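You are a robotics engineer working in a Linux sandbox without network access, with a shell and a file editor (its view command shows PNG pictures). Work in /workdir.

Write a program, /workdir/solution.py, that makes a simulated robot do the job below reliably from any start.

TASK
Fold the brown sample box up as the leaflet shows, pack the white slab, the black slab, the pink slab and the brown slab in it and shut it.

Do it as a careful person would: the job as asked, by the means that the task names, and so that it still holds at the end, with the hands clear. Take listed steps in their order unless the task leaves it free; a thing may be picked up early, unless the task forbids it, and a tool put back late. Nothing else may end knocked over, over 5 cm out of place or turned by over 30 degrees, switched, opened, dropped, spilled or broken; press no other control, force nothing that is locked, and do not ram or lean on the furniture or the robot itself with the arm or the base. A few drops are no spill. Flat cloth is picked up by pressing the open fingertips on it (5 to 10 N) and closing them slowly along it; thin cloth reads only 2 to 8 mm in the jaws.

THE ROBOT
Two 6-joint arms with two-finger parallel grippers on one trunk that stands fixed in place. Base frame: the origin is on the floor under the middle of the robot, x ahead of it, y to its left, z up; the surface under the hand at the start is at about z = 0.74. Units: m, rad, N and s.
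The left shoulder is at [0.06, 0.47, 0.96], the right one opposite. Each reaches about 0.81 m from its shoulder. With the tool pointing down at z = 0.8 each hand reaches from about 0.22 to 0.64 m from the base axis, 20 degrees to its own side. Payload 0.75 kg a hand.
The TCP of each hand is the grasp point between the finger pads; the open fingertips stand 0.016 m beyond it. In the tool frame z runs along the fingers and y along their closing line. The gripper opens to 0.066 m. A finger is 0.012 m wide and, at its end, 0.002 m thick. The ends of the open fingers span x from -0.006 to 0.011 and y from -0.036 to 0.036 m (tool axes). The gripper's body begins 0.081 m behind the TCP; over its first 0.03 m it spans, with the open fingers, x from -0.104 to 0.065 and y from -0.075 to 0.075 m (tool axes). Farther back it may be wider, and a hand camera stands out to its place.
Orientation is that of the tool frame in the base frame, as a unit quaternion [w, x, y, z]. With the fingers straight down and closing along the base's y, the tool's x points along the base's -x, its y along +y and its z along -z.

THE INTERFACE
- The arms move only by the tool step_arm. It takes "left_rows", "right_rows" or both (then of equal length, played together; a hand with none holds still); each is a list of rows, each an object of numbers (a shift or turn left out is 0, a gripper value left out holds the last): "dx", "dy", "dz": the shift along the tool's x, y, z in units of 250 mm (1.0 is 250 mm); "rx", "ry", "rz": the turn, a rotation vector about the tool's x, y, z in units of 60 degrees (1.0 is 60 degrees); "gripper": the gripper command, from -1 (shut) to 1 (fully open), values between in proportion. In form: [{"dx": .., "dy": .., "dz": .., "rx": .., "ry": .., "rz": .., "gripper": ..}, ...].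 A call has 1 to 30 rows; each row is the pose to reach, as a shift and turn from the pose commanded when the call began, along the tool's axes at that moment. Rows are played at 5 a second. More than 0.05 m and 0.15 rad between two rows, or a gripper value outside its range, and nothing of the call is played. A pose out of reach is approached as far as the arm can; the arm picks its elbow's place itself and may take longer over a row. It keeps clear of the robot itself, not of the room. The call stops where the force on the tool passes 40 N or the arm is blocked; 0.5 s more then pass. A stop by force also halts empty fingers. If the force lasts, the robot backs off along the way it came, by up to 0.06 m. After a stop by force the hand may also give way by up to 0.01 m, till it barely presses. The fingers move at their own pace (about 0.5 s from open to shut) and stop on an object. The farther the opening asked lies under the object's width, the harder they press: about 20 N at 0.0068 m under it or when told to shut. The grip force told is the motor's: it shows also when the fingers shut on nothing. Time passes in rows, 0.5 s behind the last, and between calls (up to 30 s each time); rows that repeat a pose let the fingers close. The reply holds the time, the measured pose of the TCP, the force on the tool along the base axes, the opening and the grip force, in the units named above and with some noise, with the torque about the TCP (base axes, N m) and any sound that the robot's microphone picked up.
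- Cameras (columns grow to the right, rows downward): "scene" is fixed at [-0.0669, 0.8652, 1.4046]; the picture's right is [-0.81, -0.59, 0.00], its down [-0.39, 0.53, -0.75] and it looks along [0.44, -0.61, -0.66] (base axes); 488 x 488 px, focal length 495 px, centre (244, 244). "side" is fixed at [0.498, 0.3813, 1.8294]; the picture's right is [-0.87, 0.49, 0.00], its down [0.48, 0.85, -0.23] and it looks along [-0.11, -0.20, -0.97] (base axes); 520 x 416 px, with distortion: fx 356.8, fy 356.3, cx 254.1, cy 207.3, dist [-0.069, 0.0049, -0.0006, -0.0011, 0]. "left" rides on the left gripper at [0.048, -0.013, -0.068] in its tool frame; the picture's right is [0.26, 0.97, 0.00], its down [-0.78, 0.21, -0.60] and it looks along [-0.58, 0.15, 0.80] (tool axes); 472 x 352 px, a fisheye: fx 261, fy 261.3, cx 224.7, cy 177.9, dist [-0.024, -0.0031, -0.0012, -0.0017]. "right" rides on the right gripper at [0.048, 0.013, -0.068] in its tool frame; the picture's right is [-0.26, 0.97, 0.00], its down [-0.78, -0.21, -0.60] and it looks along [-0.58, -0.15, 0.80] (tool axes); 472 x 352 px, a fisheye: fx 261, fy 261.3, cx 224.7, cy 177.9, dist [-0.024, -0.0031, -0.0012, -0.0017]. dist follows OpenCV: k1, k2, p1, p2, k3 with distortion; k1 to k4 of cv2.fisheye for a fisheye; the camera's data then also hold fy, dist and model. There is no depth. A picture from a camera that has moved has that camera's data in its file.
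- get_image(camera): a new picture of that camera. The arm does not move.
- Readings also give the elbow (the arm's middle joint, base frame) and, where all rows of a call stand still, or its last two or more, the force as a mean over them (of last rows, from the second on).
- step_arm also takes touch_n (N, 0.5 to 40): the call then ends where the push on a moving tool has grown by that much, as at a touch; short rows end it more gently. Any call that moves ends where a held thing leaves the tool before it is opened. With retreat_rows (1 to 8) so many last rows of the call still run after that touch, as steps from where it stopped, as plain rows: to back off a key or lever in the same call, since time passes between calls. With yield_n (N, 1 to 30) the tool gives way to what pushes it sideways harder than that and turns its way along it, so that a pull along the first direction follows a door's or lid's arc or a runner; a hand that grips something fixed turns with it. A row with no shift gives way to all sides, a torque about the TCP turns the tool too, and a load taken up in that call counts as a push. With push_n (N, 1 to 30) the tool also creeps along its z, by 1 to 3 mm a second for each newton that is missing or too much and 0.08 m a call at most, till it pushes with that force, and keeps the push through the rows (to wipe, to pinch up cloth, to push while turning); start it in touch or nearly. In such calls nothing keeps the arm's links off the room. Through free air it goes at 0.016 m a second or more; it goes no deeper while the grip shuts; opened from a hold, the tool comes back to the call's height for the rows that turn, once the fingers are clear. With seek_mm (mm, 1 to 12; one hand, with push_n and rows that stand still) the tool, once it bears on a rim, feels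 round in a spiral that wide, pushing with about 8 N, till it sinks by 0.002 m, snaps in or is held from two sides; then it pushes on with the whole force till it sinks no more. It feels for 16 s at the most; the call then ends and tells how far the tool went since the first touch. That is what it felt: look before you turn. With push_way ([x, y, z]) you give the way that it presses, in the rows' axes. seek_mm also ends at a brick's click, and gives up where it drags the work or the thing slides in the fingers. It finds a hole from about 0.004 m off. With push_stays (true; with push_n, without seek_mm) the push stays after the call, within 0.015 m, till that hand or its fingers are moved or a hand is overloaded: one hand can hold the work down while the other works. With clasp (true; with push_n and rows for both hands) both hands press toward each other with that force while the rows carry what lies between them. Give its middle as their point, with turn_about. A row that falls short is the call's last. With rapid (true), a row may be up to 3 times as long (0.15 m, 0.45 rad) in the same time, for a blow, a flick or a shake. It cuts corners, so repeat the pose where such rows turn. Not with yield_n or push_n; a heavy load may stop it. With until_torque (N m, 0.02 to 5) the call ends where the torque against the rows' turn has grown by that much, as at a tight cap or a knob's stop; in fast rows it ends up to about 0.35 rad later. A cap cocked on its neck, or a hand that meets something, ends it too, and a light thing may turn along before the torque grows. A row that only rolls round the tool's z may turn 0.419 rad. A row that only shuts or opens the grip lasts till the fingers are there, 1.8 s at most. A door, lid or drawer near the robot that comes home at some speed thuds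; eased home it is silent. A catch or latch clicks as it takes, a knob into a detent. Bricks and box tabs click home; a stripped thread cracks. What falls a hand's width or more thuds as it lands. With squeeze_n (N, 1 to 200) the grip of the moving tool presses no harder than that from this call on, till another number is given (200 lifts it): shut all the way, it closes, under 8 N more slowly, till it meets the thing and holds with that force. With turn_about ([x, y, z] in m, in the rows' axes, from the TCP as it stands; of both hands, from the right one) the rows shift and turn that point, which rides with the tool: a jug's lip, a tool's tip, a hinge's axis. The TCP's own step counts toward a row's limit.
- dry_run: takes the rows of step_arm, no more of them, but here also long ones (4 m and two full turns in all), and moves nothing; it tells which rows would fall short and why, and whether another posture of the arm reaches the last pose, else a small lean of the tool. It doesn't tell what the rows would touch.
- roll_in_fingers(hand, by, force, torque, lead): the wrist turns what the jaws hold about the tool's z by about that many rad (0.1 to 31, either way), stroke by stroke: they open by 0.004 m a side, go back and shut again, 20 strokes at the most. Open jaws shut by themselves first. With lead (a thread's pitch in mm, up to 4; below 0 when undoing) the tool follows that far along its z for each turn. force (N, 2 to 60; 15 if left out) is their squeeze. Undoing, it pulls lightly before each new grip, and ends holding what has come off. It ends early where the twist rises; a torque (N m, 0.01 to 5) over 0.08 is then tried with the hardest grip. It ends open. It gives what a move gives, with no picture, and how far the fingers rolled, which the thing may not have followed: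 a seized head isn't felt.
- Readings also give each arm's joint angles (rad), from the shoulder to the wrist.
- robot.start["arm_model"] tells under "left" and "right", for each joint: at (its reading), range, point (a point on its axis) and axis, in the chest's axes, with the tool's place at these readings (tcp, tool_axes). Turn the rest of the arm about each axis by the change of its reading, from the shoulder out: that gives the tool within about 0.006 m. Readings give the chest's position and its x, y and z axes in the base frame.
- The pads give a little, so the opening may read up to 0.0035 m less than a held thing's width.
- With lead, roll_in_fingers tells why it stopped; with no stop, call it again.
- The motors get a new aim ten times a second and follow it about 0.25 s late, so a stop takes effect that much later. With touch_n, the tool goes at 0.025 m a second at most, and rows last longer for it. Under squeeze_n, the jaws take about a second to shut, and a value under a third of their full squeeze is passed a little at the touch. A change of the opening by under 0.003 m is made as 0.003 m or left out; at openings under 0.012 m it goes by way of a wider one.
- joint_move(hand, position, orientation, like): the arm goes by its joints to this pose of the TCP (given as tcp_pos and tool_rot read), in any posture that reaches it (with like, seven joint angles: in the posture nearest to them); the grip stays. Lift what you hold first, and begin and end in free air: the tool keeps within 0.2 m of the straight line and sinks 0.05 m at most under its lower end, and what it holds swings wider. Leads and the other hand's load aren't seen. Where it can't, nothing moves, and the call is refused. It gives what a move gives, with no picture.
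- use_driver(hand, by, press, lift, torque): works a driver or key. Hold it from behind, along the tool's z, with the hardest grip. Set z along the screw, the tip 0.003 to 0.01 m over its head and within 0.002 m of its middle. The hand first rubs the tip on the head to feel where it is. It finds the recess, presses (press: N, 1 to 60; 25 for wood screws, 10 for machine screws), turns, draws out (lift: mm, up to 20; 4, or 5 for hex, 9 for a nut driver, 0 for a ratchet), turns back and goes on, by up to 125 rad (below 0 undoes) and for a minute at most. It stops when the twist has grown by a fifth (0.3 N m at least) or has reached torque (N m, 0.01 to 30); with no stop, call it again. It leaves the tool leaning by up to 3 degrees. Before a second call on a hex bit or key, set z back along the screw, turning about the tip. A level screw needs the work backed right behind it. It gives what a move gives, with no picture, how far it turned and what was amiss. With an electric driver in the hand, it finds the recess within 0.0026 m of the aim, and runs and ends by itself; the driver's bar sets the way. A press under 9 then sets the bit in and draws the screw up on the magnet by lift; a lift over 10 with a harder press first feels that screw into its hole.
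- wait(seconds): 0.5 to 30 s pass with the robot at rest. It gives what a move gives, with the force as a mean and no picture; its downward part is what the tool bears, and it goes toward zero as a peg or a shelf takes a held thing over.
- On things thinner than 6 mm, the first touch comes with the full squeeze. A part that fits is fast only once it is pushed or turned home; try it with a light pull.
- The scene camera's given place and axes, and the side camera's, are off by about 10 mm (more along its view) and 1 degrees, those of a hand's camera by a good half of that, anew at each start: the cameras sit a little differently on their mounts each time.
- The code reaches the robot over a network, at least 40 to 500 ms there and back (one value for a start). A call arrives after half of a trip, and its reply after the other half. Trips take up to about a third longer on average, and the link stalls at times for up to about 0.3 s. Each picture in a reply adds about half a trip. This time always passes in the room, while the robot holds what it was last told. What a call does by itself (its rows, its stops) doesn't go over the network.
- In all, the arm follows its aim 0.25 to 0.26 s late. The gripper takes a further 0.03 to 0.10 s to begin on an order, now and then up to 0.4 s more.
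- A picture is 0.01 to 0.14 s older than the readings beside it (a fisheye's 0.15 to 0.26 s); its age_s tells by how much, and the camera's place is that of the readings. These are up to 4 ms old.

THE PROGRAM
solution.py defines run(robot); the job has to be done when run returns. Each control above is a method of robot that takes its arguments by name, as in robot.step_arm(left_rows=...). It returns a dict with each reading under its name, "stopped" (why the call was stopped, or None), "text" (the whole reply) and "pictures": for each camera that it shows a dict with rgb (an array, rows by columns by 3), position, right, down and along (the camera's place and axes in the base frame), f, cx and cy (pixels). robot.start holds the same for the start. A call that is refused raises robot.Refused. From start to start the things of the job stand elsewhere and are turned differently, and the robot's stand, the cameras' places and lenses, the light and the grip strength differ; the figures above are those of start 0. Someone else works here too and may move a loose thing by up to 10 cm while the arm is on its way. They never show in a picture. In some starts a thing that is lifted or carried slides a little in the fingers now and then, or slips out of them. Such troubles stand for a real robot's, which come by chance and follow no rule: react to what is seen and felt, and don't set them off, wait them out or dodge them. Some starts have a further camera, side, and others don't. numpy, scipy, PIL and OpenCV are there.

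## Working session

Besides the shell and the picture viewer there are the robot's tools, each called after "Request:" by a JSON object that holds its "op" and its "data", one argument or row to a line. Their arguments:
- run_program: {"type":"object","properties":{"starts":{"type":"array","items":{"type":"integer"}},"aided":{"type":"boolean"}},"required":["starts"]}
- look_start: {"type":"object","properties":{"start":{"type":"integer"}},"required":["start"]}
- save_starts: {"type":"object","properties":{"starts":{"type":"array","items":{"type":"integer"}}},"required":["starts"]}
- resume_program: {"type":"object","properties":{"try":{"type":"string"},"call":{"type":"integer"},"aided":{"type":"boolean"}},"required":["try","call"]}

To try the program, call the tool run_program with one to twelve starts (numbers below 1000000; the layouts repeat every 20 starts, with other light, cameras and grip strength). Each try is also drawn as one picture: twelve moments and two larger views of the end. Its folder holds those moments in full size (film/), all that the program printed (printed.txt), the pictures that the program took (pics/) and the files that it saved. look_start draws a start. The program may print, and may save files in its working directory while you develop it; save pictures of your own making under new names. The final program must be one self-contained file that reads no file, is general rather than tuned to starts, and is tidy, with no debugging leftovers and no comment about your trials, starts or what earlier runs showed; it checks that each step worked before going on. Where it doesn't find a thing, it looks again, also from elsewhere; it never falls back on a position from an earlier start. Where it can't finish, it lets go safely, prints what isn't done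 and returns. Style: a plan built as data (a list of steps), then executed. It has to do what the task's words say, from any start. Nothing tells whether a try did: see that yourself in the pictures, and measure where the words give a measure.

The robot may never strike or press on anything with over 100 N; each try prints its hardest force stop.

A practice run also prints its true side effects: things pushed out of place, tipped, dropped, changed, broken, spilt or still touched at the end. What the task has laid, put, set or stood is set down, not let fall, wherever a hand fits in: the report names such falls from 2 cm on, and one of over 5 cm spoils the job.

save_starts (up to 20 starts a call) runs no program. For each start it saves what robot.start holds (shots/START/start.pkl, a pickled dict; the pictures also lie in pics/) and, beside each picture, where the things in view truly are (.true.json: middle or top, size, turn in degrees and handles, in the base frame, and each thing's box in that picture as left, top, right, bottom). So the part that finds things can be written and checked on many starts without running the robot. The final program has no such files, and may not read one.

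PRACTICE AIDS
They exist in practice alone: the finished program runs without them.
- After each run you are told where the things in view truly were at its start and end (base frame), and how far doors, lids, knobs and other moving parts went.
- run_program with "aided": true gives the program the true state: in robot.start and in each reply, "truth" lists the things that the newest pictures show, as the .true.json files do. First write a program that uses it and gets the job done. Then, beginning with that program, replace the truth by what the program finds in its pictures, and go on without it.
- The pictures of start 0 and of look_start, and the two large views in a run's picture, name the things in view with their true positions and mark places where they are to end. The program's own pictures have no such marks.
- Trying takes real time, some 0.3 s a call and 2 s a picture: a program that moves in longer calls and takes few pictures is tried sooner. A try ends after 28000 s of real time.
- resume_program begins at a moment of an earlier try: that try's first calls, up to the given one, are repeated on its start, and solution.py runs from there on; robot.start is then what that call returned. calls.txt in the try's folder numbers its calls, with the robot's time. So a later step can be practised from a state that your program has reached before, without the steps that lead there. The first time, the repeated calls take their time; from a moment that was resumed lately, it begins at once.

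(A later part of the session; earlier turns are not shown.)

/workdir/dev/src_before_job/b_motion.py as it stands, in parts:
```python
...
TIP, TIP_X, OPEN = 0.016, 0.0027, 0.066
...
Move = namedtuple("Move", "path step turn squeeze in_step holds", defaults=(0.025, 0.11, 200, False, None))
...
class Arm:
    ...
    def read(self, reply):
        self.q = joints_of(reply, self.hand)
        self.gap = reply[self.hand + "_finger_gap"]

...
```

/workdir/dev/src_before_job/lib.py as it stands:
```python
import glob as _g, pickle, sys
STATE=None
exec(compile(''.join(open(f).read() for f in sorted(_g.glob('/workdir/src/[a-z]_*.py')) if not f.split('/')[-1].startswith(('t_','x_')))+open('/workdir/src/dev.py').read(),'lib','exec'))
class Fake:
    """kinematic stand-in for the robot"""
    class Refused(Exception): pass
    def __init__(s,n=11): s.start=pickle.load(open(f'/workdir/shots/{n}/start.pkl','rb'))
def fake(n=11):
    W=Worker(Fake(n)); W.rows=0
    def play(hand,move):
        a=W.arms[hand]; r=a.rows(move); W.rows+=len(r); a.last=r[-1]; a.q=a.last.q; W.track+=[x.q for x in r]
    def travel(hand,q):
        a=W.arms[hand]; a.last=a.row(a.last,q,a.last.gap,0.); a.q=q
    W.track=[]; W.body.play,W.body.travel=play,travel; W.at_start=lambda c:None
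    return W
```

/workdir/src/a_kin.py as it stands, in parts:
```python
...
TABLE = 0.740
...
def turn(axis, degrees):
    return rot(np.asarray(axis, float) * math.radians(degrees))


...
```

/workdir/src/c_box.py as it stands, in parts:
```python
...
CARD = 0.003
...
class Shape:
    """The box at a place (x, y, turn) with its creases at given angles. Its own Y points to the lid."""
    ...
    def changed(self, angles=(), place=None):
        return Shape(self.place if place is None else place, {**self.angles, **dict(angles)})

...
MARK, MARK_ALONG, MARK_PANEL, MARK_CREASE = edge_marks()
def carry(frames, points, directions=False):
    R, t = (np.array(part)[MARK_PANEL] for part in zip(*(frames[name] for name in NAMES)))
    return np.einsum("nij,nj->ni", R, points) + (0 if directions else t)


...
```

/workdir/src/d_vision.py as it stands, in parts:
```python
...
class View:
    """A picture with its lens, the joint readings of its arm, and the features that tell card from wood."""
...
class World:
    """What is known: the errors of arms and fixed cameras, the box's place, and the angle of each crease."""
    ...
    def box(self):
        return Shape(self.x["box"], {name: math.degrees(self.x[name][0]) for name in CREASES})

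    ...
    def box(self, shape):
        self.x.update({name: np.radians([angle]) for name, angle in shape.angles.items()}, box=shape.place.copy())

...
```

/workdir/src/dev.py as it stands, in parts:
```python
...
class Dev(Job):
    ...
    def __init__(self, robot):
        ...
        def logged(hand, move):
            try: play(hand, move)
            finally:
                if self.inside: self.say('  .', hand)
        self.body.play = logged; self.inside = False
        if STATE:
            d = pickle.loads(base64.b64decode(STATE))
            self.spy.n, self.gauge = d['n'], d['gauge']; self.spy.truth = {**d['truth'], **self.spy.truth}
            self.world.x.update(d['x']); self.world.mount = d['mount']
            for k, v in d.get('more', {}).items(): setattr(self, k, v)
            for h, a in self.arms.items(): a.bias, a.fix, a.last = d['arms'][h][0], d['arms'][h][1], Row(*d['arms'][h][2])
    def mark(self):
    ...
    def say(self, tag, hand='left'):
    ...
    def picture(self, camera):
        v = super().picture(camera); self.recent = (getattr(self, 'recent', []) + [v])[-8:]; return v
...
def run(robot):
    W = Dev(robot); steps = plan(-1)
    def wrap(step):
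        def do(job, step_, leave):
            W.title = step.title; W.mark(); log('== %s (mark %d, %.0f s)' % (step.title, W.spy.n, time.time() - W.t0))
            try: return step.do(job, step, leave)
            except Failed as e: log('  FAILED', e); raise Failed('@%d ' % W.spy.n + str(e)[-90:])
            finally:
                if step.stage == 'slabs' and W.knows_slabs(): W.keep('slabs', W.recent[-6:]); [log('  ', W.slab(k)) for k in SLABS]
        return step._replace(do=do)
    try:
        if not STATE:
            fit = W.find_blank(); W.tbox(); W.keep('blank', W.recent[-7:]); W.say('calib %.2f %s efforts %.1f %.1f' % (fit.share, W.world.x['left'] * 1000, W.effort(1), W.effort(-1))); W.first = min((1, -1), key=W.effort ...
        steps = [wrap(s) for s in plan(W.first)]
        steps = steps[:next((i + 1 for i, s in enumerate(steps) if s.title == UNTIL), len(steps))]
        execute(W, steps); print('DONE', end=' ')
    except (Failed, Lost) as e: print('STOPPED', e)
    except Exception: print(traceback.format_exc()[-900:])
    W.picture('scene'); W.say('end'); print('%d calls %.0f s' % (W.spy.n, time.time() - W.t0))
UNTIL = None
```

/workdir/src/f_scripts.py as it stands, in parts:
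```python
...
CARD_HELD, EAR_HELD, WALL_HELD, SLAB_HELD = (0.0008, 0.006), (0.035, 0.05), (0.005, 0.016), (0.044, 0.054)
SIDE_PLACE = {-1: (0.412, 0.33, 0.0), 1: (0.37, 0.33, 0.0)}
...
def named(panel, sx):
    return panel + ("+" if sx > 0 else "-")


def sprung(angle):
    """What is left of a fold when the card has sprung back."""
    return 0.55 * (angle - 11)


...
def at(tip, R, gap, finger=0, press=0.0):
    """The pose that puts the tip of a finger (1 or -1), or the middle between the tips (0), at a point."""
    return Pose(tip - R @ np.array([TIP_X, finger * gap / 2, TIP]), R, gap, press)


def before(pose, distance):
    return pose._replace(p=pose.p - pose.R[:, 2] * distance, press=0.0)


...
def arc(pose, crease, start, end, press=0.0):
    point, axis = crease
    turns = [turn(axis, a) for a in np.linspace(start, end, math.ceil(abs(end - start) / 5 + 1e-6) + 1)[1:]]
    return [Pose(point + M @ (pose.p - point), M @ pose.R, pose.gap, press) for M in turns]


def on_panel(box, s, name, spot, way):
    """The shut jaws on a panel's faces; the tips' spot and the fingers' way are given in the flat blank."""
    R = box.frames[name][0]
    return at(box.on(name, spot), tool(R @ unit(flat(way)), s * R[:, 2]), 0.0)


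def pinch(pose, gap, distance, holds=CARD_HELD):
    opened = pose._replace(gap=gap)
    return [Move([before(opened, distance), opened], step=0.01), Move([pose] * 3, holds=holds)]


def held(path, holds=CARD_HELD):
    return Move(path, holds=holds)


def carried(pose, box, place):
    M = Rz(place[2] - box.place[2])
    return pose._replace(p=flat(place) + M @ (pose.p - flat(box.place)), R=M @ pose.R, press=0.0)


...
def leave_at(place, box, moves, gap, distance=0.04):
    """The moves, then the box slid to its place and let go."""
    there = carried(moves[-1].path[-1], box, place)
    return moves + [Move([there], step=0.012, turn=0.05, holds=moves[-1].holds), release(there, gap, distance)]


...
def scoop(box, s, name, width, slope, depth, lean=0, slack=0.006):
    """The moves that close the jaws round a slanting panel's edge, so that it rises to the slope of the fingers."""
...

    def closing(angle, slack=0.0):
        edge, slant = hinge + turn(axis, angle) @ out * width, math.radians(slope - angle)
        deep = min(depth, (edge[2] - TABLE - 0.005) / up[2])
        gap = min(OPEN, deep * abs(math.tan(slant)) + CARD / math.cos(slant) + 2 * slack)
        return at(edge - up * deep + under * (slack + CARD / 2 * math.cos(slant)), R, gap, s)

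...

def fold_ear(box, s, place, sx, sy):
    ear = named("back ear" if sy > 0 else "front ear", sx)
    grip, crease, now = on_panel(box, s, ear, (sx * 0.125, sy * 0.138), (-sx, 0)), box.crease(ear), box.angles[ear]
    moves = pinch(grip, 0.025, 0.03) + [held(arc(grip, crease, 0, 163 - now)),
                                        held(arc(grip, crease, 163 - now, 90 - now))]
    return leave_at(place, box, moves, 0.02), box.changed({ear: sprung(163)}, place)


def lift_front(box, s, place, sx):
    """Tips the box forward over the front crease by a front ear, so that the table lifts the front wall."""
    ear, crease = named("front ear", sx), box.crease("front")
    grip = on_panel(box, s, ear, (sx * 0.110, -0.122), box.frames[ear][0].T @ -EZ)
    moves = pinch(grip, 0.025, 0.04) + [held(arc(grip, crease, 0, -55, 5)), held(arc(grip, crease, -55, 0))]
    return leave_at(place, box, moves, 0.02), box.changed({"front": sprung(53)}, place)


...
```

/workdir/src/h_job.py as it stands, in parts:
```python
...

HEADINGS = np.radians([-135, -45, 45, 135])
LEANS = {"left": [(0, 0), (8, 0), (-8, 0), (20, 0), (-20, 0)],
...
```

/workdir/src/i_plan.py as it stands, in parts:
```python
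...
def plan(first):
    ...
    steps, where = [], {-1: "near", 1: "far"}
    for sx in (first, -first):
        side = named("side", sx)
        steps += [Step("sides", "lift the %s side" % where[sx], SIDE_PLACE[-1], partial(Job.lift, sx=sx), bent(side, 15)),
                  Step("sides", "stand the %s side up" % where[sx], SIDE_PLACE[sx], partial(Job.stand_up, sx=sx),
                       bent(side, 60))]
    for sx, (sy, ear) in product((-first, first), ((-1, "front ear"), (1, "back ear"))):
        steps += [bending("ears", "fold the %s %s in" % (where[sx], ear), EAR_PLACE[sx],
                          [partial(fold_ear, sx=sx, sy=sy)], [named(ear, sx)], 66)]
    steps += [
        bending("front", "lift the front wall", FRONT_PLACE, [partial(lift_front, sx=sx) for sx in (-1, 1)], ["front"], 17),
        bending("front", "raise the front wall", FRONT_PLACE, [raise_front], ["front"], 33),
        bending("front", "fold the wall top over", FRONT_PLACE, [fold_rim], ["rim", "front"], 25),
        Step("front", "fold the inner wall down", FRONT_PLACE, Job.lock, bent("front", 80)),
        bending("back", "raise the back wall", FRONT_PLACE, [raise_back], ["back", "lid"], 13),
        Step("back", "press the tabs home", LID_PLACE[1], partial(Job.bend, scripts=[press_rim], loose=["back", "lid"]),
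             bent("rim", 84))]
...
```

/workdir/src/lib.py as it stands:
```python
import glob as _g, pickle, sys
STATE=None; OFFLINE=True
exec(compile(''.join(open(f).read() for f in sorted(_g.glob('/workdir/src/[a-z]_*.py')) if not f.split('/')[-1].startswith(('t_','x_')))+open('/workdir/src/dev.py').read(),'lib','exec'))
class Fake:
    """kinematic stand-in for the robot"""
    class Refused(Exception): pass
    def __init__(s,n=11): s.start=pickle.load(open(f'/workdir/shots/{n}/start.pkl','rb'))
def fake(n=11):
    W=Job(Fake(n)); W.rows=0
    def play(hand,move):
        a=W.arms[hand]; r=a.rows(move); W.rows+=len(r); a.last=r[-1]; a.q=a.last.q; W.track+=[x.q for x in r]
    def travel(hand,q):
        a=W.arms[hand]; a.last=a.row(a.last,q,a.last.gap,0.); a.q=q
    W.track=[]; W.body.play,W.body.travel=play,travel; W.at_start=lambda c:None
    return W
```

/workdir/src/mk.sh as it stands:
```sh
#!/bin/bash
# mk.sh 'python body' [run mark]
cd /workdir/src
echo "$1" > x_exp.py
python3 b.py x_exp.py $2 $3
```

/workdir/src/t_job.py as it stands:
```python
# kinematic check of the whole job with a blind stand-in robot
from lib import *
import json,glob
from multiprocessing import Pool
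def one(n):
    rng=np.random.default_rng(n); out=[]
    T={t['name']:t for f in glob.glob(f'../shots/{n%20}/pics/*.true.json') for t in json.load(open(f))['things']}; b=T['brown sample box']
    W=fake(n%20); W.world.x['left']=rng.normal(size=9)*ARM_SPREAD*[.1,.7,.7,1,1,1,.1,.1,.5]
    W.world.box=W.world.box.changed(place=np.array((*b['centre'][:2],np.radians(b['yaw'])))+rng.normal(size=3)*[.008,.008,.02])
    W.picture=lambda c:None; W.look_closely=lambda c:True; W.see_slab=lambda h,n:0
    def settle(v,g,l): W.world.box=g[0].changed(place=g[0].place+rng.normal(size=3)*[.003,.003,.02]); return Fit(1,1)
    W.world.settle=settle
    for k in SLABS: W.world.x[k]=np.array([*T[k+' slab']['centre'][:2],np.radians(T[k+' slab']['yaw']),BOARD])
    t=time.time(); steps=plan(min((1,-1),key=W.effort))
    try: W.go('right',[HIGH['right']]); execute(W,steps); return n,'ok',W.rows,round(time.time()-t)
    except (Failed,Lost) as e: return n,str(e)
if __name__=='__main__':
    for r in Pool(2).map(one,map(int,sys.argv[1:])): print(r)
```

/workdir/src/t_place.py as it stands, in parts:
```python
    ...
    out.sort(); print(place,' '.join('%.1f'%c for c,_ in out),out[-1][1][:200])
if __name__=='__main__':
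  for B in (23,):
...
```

```bash
cd /workdir; cut -c1-130 runs/048_start11/log.txt | awk '/fold the inner wall down/{n++} n<3' | grep -v standoff
```

```text
calib 0.82 [-0.3 -3.5 -3.8 36.8 33.5 -6.7  0.1 -0.6 -3.4] efforts 2.5 39.3 | box 375,269 y1 
== lift the far side (mark 21, 32 s)
  . e[-1 -1 -1] F[ 8 -2 14] g53.6 | box 374,269 y2 
  . e[-2 -1 -1] F[-2 -1 15] g44.8 | box 376,269 y1 
  . e[1 0 0] F[5 1 7] g44.4 | box 378,269 y3 t3 S+=46 BE+=-4 
  . e[ 2  0 -1] F[  7  -1 -14] g50.4 | box 377,270 y2 S+=20 BE+=1 
  survey#3 q0.84 S+19 d[1 1 0]  | box 377,270 y2 
== stand the far side up (mark 43, 81 s)
  . e[-1  0  1] F[ 3 -3  5] g48.4 | box 377,270 y2 
  . e[0 0 4] F[10 -4  1] g7.0 | box 359,263 y5 S+=61 
  . e[-2 -1 -5] F[ 0  1 -7] g20.0 | box 344,263 y4 S+=29 
  find#5 [-4.  -3.4 -0.5] | box 344,263 y4 
  survey#6 q0.84 S+31 d[ 1  0 -1]  | box 344,263 y4 
  FAILED the left hand's jaws stand at 7.0 mm
== stand the far side up (mark 66, 132 s)
  . e[ 1 -2  0] F[ 4 -3  4] g47.8 | box 344,263 y4 
  . e[ 1 -1  0] F[10 -6 -2] g3.8 | box 339,261 y4 S+=76 
  . e[-1 -3  0] F[14 -9 -3] g2.0 | box 370,322 y1 S+=82 
  . e[ 0 -3  1] F[ 4 -3 11] g2.0 | box 371,325 y1 S+=139 FE+=-4 BE+=-4 
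  . e[ 1 -2  2] F[-15   6   4] g1.8 | box 373,326 y0 t1 S+=73 FE+=-1 BE+=-1 
  . e[-1 -3  1] F[-20   7   5] g1.8 | box 414,327 y-1 
  . e[ 1 -1 -1] F[-22  10   1] g29.8 | box 414,327 y-1 
  survey#8 q0.86 S+75 d[0 2 0]  | box 414,327 y-1 
== lift the near side (mark 89, 192 s)
  . e[-2  1 -1] F[ 4  0 11] g54.0 | box 413,327 y-1 
  . e[-1  0 -1] F[-1  1  9] g44.8 | box 411,328 y-1 
  . e[0 0 0] F[-2  1  0] g17.0 | box 408,327 y0 S-=5 
  . e[ 0 -1  1] F[-2  1 -9] g27.0 | box 408,327 y0 
  find#10 [-4.  -0.4  0.6] | box 408,327 y0 
  survey#11 q0.82 S-5 d[1 1 0]  | box 408,327 y0 
  FAILED stopped in row 9 (left hand): the held thing left the tool; the commanded pose is now the measured one
== lift the near side (mark 115, 237 s)
  . e[2 0 1] F[ 2  3 22] g53.6 | box 408,327 y0 
  . e[ 0  0 -1] F[ 4  1 10] g44.8 | box 406,326 y0 
  . e[ 3  1 -1] F[-12   1   5] g44.4 | box 410,326 y0 t3 S-=48 
  . e[ 1  0 -4] F[-3 -1 -8] g50.4 | box 413,326 y0 S-=21 
  survey#13 q0.84 S-20 d[ 0  1 -1] FE++4 | box 413,326 y0 
== stand the near side up (mark 137, 277 s)
  . e[-2  2  1] F[-3  2  8] g48.4 | box 413,326 y0 
  . e[ 2 -1  1] F[-11   4   6] g7.6 | box 435,325 y1 S-=57 
  . e[ 1 -1  0] F[  1   0 -11] g19.6 | box 448,327 y1 S-=27 
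  find#15 [2.  2.7 0.7] | box 448,327 y1 
  survey#16 q0.81 S-23 d[1 2 0]  | box 448,327 y1 
  FAILED the left hand's jaws stand at 7.6 mm
== stand the near side up (mark 160, 319 s)
  . e[-1  1  0] F[-7  3  6] g49.0 | box 448,327 y1 
  . e[ 4 -1  2] F[-9  3  4] g2.0 | box 455,326 y2 S-=82 
  . e[3 0 2] F[11 -4 -4] g2.0 | box 420,324 y0 
  . e[4 0 2] F[-10   3  16] g2.0 | box 417,323 y0 S-=139 FE-=-3 BE-=-3 
  . e[2 0 2] F[10 -6 -6] g1.8 | box 417,325 y0 S-=73 
  . e[ 1 -1  2] F[-11   3   8] g1.8 | box 434,333 y0 
  . e[ 0  0 -1] F[ 8 -5 -8] g29.8 | box 435,334 y0 
  survey#18 q0.85 S-73 d[0 1 0]  | box 435,334 y0 
== fold the near front ear in (mark 184, 389 s)
  . e[ 1 -1  1] F[-7  8  5] g25.2 | box 435,334 y0 
  . e[ 2 -2  0] F[-7  7  5] g1.8 | box 435,334 y0 
  . e[ 1 -1  1] F[ 9 -8 -6] g1.8 | box 433,338 y1 FE-=162 
  . e[1 0 0] F[-8  8  2] g1.8 | box 433,337 y1 FE-=90 
  . e[ 1 -1 -1] F[10 -9 -6] g1.8 | box 432,337 y1 
  . e[ 0  0 -3] F[10 -7 -7] g19.8 | box 432,337 y1 FE-=86 
  survey#20 q0.86 FE-86 d[ 1  2 -1]  | box 432,337 y1 
== fold the near back ear in (mark 206, 448 s)
  . e[ 1 -1  1] F[-8  0  7] g25.2 | box 432,337 y1 
  . e[ 3 -1  1] F[-8  0  2] g1.8 | box 436,336 y0 
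  . e[ 2 -1  2] F[10 -3 -6] g1.8 | box 430,337 y-1 BE-=161 
  . e[ 1 -1  0] F[ 6 -2 -7] g1.8 | box 431,335 y0 BE-=89 
  . e[ 2 -1  1] F[11  0 -7] g1.8 | box 373,325 y0 
  . e[ 2 -1  1] F[  2   1 -11] g19.8 | box 372,325 y0 BE-=85 
  survey#22 q0.86 BE-84 d[ 0  1 -1]  | box 372,325 y0 
== fold the far front ear in (mark 228, 499 s)
  . e[0 0 0] F[ 4 -2  5] g25.6 | box 372,325 y0 
  . e[-1  0 -2] F[ 4 -1  6] g1.8 | box 370,326 y-1 FE+=2 
  . e[0 1 0] F[-16   5   3] g1.8 | box 376,328 y-3 t1 FE+=160 
  . e[0 0 1] F[-14   8   3] g1.8 | box 376,329 y-3 t1 FE+=88 
  . e[1 0 1] F[-16   8   2] g1.8 | box 378,329 y-2 t1 
  . e[ 0  1 -4] F[-2  0 -7] g19.8 | box 378,329 y-2 FE+=85 
  survey#24 q0.87 FE+86 d[ 0  2 -1]  | box 378,329 y-2 
== fold the far back ear in (mark 250, 547 s)
  . e[1 1 1] F[4 0 5] g25.2 | box 378,329 y-2 
  . e[ 1  0 -1] F[10  1  8] g1.8 | box 378,329 y-2 
  . e[ 0 -2  1] F[-16   4   3] g1.8 | box 386,318 y2 t1 BE+=159 
  . e[-1 -2 -1] F[15 -2 -5] g1.8 | box 385,319 y3 BE+=86 
  . e[ 0 -3 -1] F[14 -2 -5] g1.8 | box 377,327 y6 BE+=82 
  . e[ 0 -1 -3] F[-1 -1 -9] g19.8 | box 377,328 y6 
  survey#26 q0.54 BE+87 d[-2  7 -3] BE++4 FE-+11 BE--14 | box 377,328 y6 
  find#27 [-3.7 -1.2 -0.2] | box 377,328 y6 
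  survey#28 q0.84 BE+81 d[-1  1 -1]  | box 377,328 y6 
== lift the front wall (mark 288, 633 s)
  . e[ 0 -1  2] F[4 0 5] g25.2 | box 377,328 y6 
  . e[ 0 -2  1] F[4 0 6] g1.8 | box 374,327 y5 
  . e[ 0 -2  2] F[15 -5 -3] g1.8 | box 361,342 y-1 
  . e[-1 -1 -2] F[-1  0 -8] g19.8 | box 361,342 y-2 
  survey#30 q0.86  d[0 2 0]  | box 361,342 y-2 
  . e[ 0 -1  2] F[ 1 -3  6] g25.0 | box 361,342 y-2 
  . e[ 0 -1  1] F[-2  0  9] g1.8 | box 361,344 y-2 FE-=88 
  . e[ 0 -3  1] F[-4  9 14] g1.8 | box 360,305 y-2 t53 F=53 B=-3 
  . e[ 0 -1  2] F[ 6 -9 -2] g1.8 | box 354,351 y3 FE-=84 F=24 B=0 
  . e[ 0 -1  1] F[  8 -10  -4] g1.8 | box 355,354 y2 
  . e[1 0 1] F[-1  0 -8] g19.8 | box 356,354 y2 
  survey#32 q0.88 F22 d[ 1  3 -1]  | box 356,354 y2 
== raise the front wall (mark 330, 704 s)
  . e[ 0 -3  2] F[  9 -18  -4] g34.6 | box 356,354 y2 
  . e[ 0  2 -3] F[ 10 -15  -9] g2.0 | box 355,358 y2 F=39 
  . e[0 1 0] F[10 -8 -5] g2.2 | box 356,362 y2 t1 FE-=99 FE+=98 F=93 
  . e[1 0 2] F[-9 13  4] g2.0 | box 357,355 y2 t1 FE-=86 FE+=85 F=45 
  . e[1 2 0] F[  9 -13  -6] g2.0 | box 361,347 y-3 t1 
  . e[2 1 1] F[-10  16   2] g20.0 | box 361,347 y-3 
  survey#34 q0.87 F43 d[1 2 0]  | box 361,347 y-3 
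== fold the wall top over (mark 352, 746 s)
  . e[ 0  3 -6] F[ 10 -14  -7] g20.0 | box 361,347 y-3 
  . e[ 0  4 -5] F[ 7 -9 -1] g2.2 | box 361,347 y-3 
  . e[-1  4 -4] F[11 -7 -3] g2.4 | box 360,334 y-3 FE-=89 FE+=89 F=88 R=6 
  . e[-1  3 -4] F[-8  3 15] g5.2 | box 360,322 y-3 S-=62 S+=62 FE-=150 FE+=149 F=109 R=53 
  . e[ 2 -5  7] F[-10   6  10] g2.2 | box 360,318 y-2 FE-=86 FE+=85 F=81 R=19 
  . e[ 0  0 -2] F[-1  0 -9] g20.4 | box 360,333 y-2 F=61 
  survey#36 q0.71 R19 F57 d[ 1 11 -1] BE-+6 | box 360,333 y-2 
== fold the wall top over (mark 374, 800 s)
  . e[ 0 -1 -1] F[ 2 -3  6] g20.4 | box 360,333 y-2 
  . e[-1  0 -3] F[ 2 -3  4] g2.4 | box 360,341 y-2 F=59 
  . e[-2  1 -4] F[10 -8  0] g2.4 | box 359,342 y-3 F=68 R=29 
  . e[-1  0 -1] F[-11   0  20] g2.4 | box 359,342 y-3 S-=68 S+=67 FE-=110 FE+=111 F=72 R=90 I=-4 
  . e[ 0 -1  0] F[-10   9   4] g2.0 | box 358,340 y-1 FE-=86 FE+=85 F=50 R=46 I=-0 
  . e[ 0  0 -2] F[-1  0 -9] g20.0 | box 358,340 y-1 
  survey#38 q0.89 R49 F49 d[-1  3 -1]  | box 358,340 y-1 
== fold the inner wall down (mark 396, 858 s)
  . e[-1  1  0] F[ 2 -1  6] g24.4 | box 358,340 y-1 
  . e[-1  0  0] F[-3  2  5] g1.8 | box 357,342 y-1 
  . e[2 1 1] F[-8  0  8] g1.8 | box 360,337 y-1 t1 S-=72 S+=72 FE-=118 FE+=120 F=91 R=63 I=7 
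  . e[2 2 1] F[ 8  2 -4] g14.6 | box 361,338 y-1 S-=75 S+=74 FE-=115 FE+=116 
  . e[2 0 4] F[-11  10  19] g35.0 | box 360,338 y-1 S-=83 S+=82 FE-=123 FE+=125 R=74 
  . e[2 3 4] F[-10  11  19] g11.8 | box 360,342 y-1 
  . e[1 3 7] F[ 1  4 22] g13.0 | box 360,342 y-1 I=14 
  . e[2 3 7] F[-8  8  8] g58.0 | box 360,342 y-1 S-=86 S+=86 R=76 I=11 
  . e[0 0 0] F[ 4 -4  8] g42.6 | box 363,336 y-1 S-=91 S+=92 FE-=127 FE+=128 R=82 
  . e[ 2 -2  5] F[ -1   0 -10] g52.6 | box 364,346 y-1 S-=76 S+=74 FE-=86 FE+=87 F=61 R=46 I=1 
  find#40 [3.5 6.5 1.5] | box 364,346 y-1 
  survey#41 q0.92 F60 R38 I10 d[0 2 0] R-8 I+9 | box 364,346 y-1 
  FAILED stopped in row 9 (left hand): the force on the tool passed its limit at 40 N (the readings are from after the stop); the 
== fold the inner wall down (mark 426, 930 s)
  . e[ 1 -1  0] F[ 4 -1  5] g23.8 | box 364,346 y-1 
  . e[-1 -1 -1] F[1 0 5] g1.8 | box 364,346 y-1 
  . e[2 0 0] F[-7 -1  8] g1.8 | box 366,342 y0 S+=77 FE-=110 FE+=112 F=90 R=63 I=8 
  . e[1 1 0] F[ 7  2 -2] g15.0 | box 366,342 y0 S-=79 R=67 
  . e[ 2 -2  4] F[-10   9  18] g35.2 | box 366,342 y0 S-=85 S+=85 FE-=116 FE+=118 R=76 
  . e[2 0 0] F[-5 10 14] g11.2 | box 365,346 y0 S-=90 S+=90 R=86 
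  . e[1 1 1] F[ 6 -2 10] g11.6 | box 365,346 y0 
  . e[1 2 1] F[-5  5  1] g58.4 | box 365,348 y0 FE-=113 
  . e[0 0 0] F[ 1 -1  6] g52.0 | box 368,344 y-1 FE+=115 I=15 
  . e[ 3 -2  4] F[ 0  1 -9] g62.2 | box 370,354 y-1 S-=75 S+=74 FE-=87 FE+=86 F=61 R=49 I=3 
  find#43 [-6.1  3.6 -1.4] | box 370,354 y-1 
  survey#44 q0.90 F60 R29 I26 d[0 2 0] R-20 I+23 | box 370,354 y-1 
  FAILED stopped in row 10 (left hand): the force on the tool passed its limit at 40 N (the readings are from after the stop); the
```

```bash
cd /workdir
grep -n -B22 -A3 "^inner" runs/034_start11/printed.txt | cut -c1-130; cut -c1-130 runs/048_start4/log.txt | awk '/fold the wall top/{m=1} /fold the inner wall down/{n++} m&&n<2' | grep -v standoff
```

```text
8-  . e[ 1 -5  2] F[ 11 -18  -5] g34.8 | box 345,364 y7 
9-  . e[ 1  0 -3] F[ 11 -15  -8] g2.4 | box 342,376 y8 F=31 R=10 
10-  . e[ 1 -2  5] F[ 7 -7  2] g2.6 | box 342,377 y8 FE-=86 FE+=85 F=79 R=17 
11-  . e[ 2 -2  2] F[-9 12  5] g2.4 | box 343,370 y8 FE+=82 F=42 R=5 
12-  . e[ 1  0 -1] F[  9 -11  -6] g2.4 | box 359,357 y-2 F=38 R=7 
13-  . e[ 1 -1  2] F[-10  16   2] g20.4 | box 359,357 y-2 R=4 
14-front q0.87 d[-0.8  1.5 -0. ] | box 359,357 y-2 
15-rim q0.90 d[ 0.2  0.6 -0.5] | box 356,363 y-1 S+=74 R=44 
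16-  . e[0 0 0] F[ 2 -1  5] g24.0 | box 356,363 y-1 
17-  . e[ 0  1 -2] F[-3  2  4] g1.8 | box 356,365 y-1 
18-  . e[4 0 1] F[-8 -1  8] g1.8 | box 360,368 y0 t1 S-=76 FE-=103 FE+=105 F=80 R=71 I=9 
19-  . e[5 1 2] F[ 8  1 -1] g15.2 | box 360,371 y0 FE-=95 FE+=96 F=76 
20-  . e[ 4 -3  6] F[-6  7 19] g36.2 | box 359,372 y0 S-=82 S+=82 FE-=102 FE+=105 R=85 
21-  . e[ 3 -1  4] F[-8  9 17] g12.0 | box 358,374 y0 S-=85 S+=85 R=90 
22-  . e[1 2 3] F[ 2  4 20] g12.6 | box 357,374 y0 S-=91 S+=91 FE-=108 FE+=111 R=94 
23-  . e[2 2 3] F[-6  4  0] g58.2 | box 357,374 y-1 FE-=89 FE+=90 
24-  . e[ 0  1 -3] F[-1  2  7] g32.2 | box 356,365 y-1 F=88 R=85 I=57 
25-  . e[ 2 -2  4] F[-7  5  9] g26.4 | box 357,363 y-1 I=67 
26-  . e[2 0 1] F[-8  8  3] g10.4 | box 357,366 y-1 t3 R=70 I=107 B=-2 
27-  . e[1 1 2] F[11 -7  8] g9.4 | box 357,365 y-1 F=90 R=79 I=101 heard: click, click
28-  . e[1 1 0] F[-7  6  3] g8.4 | box 356,365 y-1 
29-  . e[ 0  0 -2] F[ 0  2 -9] g40.4 | box 357,365 y-1 
30:inner q0.85 d[-0.6  1.7 -0.2] | box 357,365 y-1 
31-press q0.85 d[-0.7  1.2 -0.4] | box 356,367 y-1 R=85 I=94 
32-press q0.85 d[-0.1  1.3 -0.5] | box 355,368 y-1 R=89 I=90 
33-  FAILED back  row 19 (left hand): the force on the tool passed its limit at 40 N (the readings are from after the stop); the c
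== fold the wall top over (mark 434, 793 s)
  . e[2 0 0] F[ 2 -5  4] g20.4 | box 354,340 y-5 
  . e[ 1  1 -1] F[-5  5  5] g2.2 | box 354,340 y-5 
  . e[ 0  2 -3] F[ 9 -8  0] g2.6 | box 353,344 y-5 F=65 R=23 
  . e[2 2 0] F[-10   2  23] g3.0 | box 353,344 y-5 FE-=97 FE+=97 F=69 R=80 I=6 
  . e[2 0 0] F[-11   8   3] g2.2 | box 352,341 y-4 FE-=82 FE+=82 F=49 R=46 I=2 
  . e[ 1 -1 -1] F[ -2   0 -10] g20.4 | box 353,341 y-4 F=45 R=41 
  survey#45 q0.90 R49 F45 d[ 0  1 -1] R+8 I-8 | box 353,341 y-4 
== fold the inner wall down (mark 456, 842 s)
  . e[ 0  0 -1] F[ 3 -3  5] g24.1 | box 353,341 y-4 
  . e[ 0  1 -2] F[-2  1  4] g1.9 | box 353,343 y-4 
  . e[2 2 0] F[-9  0 10] g2.2 | box 353,345 y-4 S-=76 S+=75 FE-=106 FE+=107 F=84 R=66 I=10 
  . e[2 2 1] F[ 8  1 -1] g15.9 | box 353,346 y-4 
  . e[ 2 -1  5] F[-13  12  23] g34.4 | box 353,346 y-4 S-=85 S+=84 FE-=116 FE+=118 F=87 R=82 I=7 
  . e[ 2 -1  1] F[-9 11 16] g12.2 | box 353,347 y-4 S-=91 S+=91 FE-=113 F=84 R=93 
  . e[2 0 3] F[ 3 -2 20] g12.6 | box 353,347 y-4 FE+=114 I=10 
  . e[2 3 2] F[-7  4  3] g57.3 | box 353,349 y-4 
  . e[0 0 0] F[ 1 -2  4] g51.4 | box 356,345 y-4 FE-=110 R=90 I=12 
  . e[3 0 3] F[-2  0 -9] g61.4 | box 358,364 y-4 S-=74 S+=73 FE-=83 FE+=83 BE+=81 F=47 R=53 I=1 
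  find#47 [-4.  -1.9 -1.9] | box 358,364 y-4 
  survey#48 q0.92 F46 R46 I10 d[0 2 0] R-6 I+9 | box 358,364 y-4 
  FAILED stopped in row 8 (left hand): the force on the tool passed its limit at 40 N (the readings are from after the stop); the 
```

```bash
cd /workdir/src
cat > t_sur.py <<'EOF'
from lib import *
import glob
from multiprocessing import Pool
def load(f):
    d=pickle.load(open(f,'rb')); w=World(); w.x.update({k:v.copy() for k,v in d['x'].items()}); w.mount=d['mount']
    return d,w,[View(*v) for v in d['views']]
SETS=[(0,1,2,3),(2,3),(1,3),(0,2),(1,2),(0,3),(1,2,3),(0,2,3),(0,1,2),(0,1,3)]
def one(f):
    d=pickle.load(open(f,'rb'))
    if d['tag']!='survey' or len(d['views'])!=4 or not d['true']: return
    d,w,V=load(f); T=Shape(*d['true']); out=[]
    for sub in SETS:
        fit=w.settle([V[i] for i in sub],[Shape(*g) for g in d['guesses']],d['loose']); b=w.box
        if len(sub)==4: ref=b
        P=lambda s:carry(s.frames,MARK)
        # error of the panels against the truth, with the place taken from the four-view fit
        e=np.linalg.norm(P(b)-P(T.changed(place=ref.place)),axis=1); 
        out.append((e.max()*1000,fit.share))
    return f[8:-4],d['title'],out
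if __name__=='__main__':
    R=[r for r in Pool(2).map(one,sorted(sum((glob.glob('../runs/%s*/views_*.pkl'%a) for a in sys.argv[1:]),[]))) if r]
    E=np.array([[o[0] for o in r[2]] for r in R]); print(len(R))
    for k,s in enumerate(SETS): print(s,'median %.1f p90 %.1f n>8: %d'%(np.median(E[:,k]),np.percentile(E[:,k],90),(E[:,k]>8).sum()))
    for r in R:
        if max(o[0] for o in r[2][:3])>8: print(r[0],r[1],' '.join('%.0f/%.2f'%o for o in r[2]))
EOF
time python3 t_sur.py 048
```

```text
52
(0, 1, 2, 3) median 2.8 p90 8.7 n>8: 6
(2, 3) median 3.8 p90 9.7 n>8: 9
(1, 3) median 3.3 p90 11.7 n>8: 8
(0, 2) median 3.7 p90 10.5 n>8: 11
(1, 2) median 3.4 p90 10.2 n>8: 7
(0, 3) median 3.7 p90 9.7 n>8: 8
(1, 2, 3) median 3.2 p90 8.8 n>8: 7
(0, 2, 3) median 3.1 p90 9.3 n>8: 8
(0, 1, 2) median 3.1 p90 11.4 n>8: 8
(0, 1, 3) median 2.9 p90 8.6 n>8: 7
048_start11/views_026 fold the far back ear in 15/0.54 16/0.63 12/0.54 16/0.38 16/0.81 35/0.35 14/0.75 18/0.36 16/0.67 27/0.33
048_start11/views_030 lift the front wall 4/0.86 9/0.89 4/0.86 4/0.87 5/0.89 6/0.86 5/0.89 4/0.87 5/0.86 8/0.85
048_start11/views_032 lift the front wall 4/0.88 5/0.87 13/0.77 4/0.88 13/0.83 3/0.88 4/0.86 3/0.89 13/0.85 6/0.85
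048_start11/views_036 fold the wall top over 7/0.71 8/0.60 9/0.86 41/0.66 56/0.55 9/0.88 19/0.58 9/0.75 11/0.63 9/0.88
048_start11/views_038 fold the wall top over 3/0.89 25/0.84 3/0.91 4/0.87 4/0.88 3/0.91 3/0.88 3/0.87 3/0.88 2/0.92
048_start11/views_049 fold the inner wall down 13/0.88 10/0.88 12/0.85 6/0.92 7/0.87 6/0.88 12/0.86 16/0.83 12/0.90 10/0.88
048_start11/views_052 fold the inner wall down 10/0.84 11/0.86 13/0.83 14/0.90 8/0.86 16/0.90 9/0.82 12/0.87 12/0.86 14/0.86
048_start11/views_054 fold the inner wall down 13/0.87 12/0.86 13/0.84 11/0.87 10/0.83 10/0.88 13/0.83 13/0.87 11/0.84 11/0.84
048_start11/views_056 fold the inner wall down 12/0.86 7/0.88 24/0.70 7/0.88 3/0.88 22/0.70 4/0.89 10/0.83 4/0.89 17/0.86
048_start4/views_037 lift the front wall 9/0.79 11/0.89 8/0.91 5/0.84 35/0.48 7/0.90 5/0.84 7/0.90 31/0.53 5/0.88
048_start4/views_039 raise the front wall 6/0.86 9/0.90 9/0.89 9/0.83 7/0.88 6/0.86 9/0.88 6/0.86 8/0.85 6/0.86
real	9m4.712s
user	17m13.195s
sys	0m0.725s
```

```bash
cd /workdir/src; python3 - <<'EOF'
s=open('f_scripts.py').read()
a=s.index("    def closing(angle, slack=0.0):"); b=s.index("def fold_ear(")
s=s[:a]+'''    def closing(angle, lowest, slack=0.0):
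        edge, slant = hinge + turn(axis, angle) @ out * width, math.radians(slope - angle)
        deep = min(depth, ((hinge + turn(axis, lowest) @ out * width)[2] - TABLE - 0.005) / up[2])
        gap = min(OPEN, deep * abs(math.tan(slant)) + CARD / math.cos(slant) + 2 * slack)
        return at(edge - up * deep + under * (slack + CARD / 2 * math.cos(slant)), R, gap, s)

    now = min(box.angles[name], slope)
    middle, start = max(now, slope - 30), closing(now, now, slack)
    path = [closing(angle, now) for angle in np.linspace(now, middle, 4)]
    path += [closing(angle, middle) for angle in np.linspace(middle, slope, 4)]
    return [Move([before(start, depth + 0.015), start], step=0.01),
            Move(path + [path[-1]._replace(gap=0.0)] * 2, step=0.008, holds=CARD_HELD)]


def fold_side(box, s, place, sx, lean):
    """Stands the lifted side up between the jaws, brings the box to its place and overfolds the side. Each time
    that it is overfolded it springs back a little less."""
    side, upright, moved = named("side", sx), 85, box.changed(place=SIDE_PLACE[sx])
    approach, closing = scoop(box, s, side, 0.0503, upright, 0.022, lean)
    grip, crease = carried(closing.path[-1], box, moved.place), moved.crease(side)
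    cycle = arc(grip, crease, 78 - upright, 143 - upright, 3) + arc(grip, crease, 143 - upright, 78 - upright)
    moves = [approach, closing._replace(holds=(CARD_HELD[0], 0.009)),
             Move([grip], step=0.012, turn=0.05, holds=CARD_HELD)] + [held(cycle)] * 3
    return leave_at(place, moved, moves, 0.03), box.changed({side: 78}, place)


'''+s[b:]
a=s.index("def fold_ear("); b=s.index("def lift_front(")
s=s[:a]+'''def fold_ear(box, s, place, sx, sy):
    """A front ear is left springy, so that it will stay against the front wall while that is curled over it."""
    ear, most = (named("back ear", sx), 163) if sy > 0 else (named("front ear", sx), 148)
    grip, crease, now = on_panel(box, s, ear, (sx * 0.125, sy * 0.138), (-sx, 0)), box.crease(ear), box.angles[ear]
    moves = pinch(grip, 0.025, 0.03) + [held(arc(grip, crease, 0, most - now)),
                                        held(arc(grip, crease, most - now, sprung(most) + 6 - now))]
    return leave_at(place, box, moves, 0.02), box.changed({ear: sprung(most)}, place)


'''+s[b:]
open('f_scripts.py','w').write(s)
s=open('h_job.py').read()
s=s.replace("np.radians([-135, -45, 45, 135])","np.radians([-45, 45, 135])")
open('h_job.py','w').write(s)
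s=open('i_plan.py').read()
s=s.replace("[named(ear, sx)], 66)]","[named(ear, sx)], 62)]")
open('i_plan.py','w').write(s)
s=open('dev.py').read()
s=s.replace('''            finally:
                if self.inside: self.say('  .', hand)
        self.body.play = logged; self.inside = False
''','''            finally:
                note(hand, 'in' if self.inside else 'free')
                if self.inside: self.say('  .', hand)
        self.joint_log = []; travel = self.body.travel
        def note(hand, kind):
            a = self.arms[hand]; self.joint_log.append((hand, kind, self.title, a.last.q.copy(), a.last.side.copy(), a.last.press, a.bias.copy(), a.q.copy(), a.gap, tuple(a.last.command)))
        def travelled(hand, q): travel(hand, q); note(hand, 'travel')
        self.body.play = logged; self.body.travel = travelled; self.inside = False
''')
s=s.replace("    W.picture('scene'); W.say('end');","    pickle.dump(W.joint_log, open('joints.pkl', 'wb')); W.picture('scene'); W.say('end');")
open('dev.py','w').write(s)
EOF
python3 t_job.py 11 4 | uniq -c; ./mk.sh "UNTIL='press the tabs home'"
```

```text
      1 (11, 'ok', 2212, 7)
      1 (4, 'ok', 2290, 6)
```

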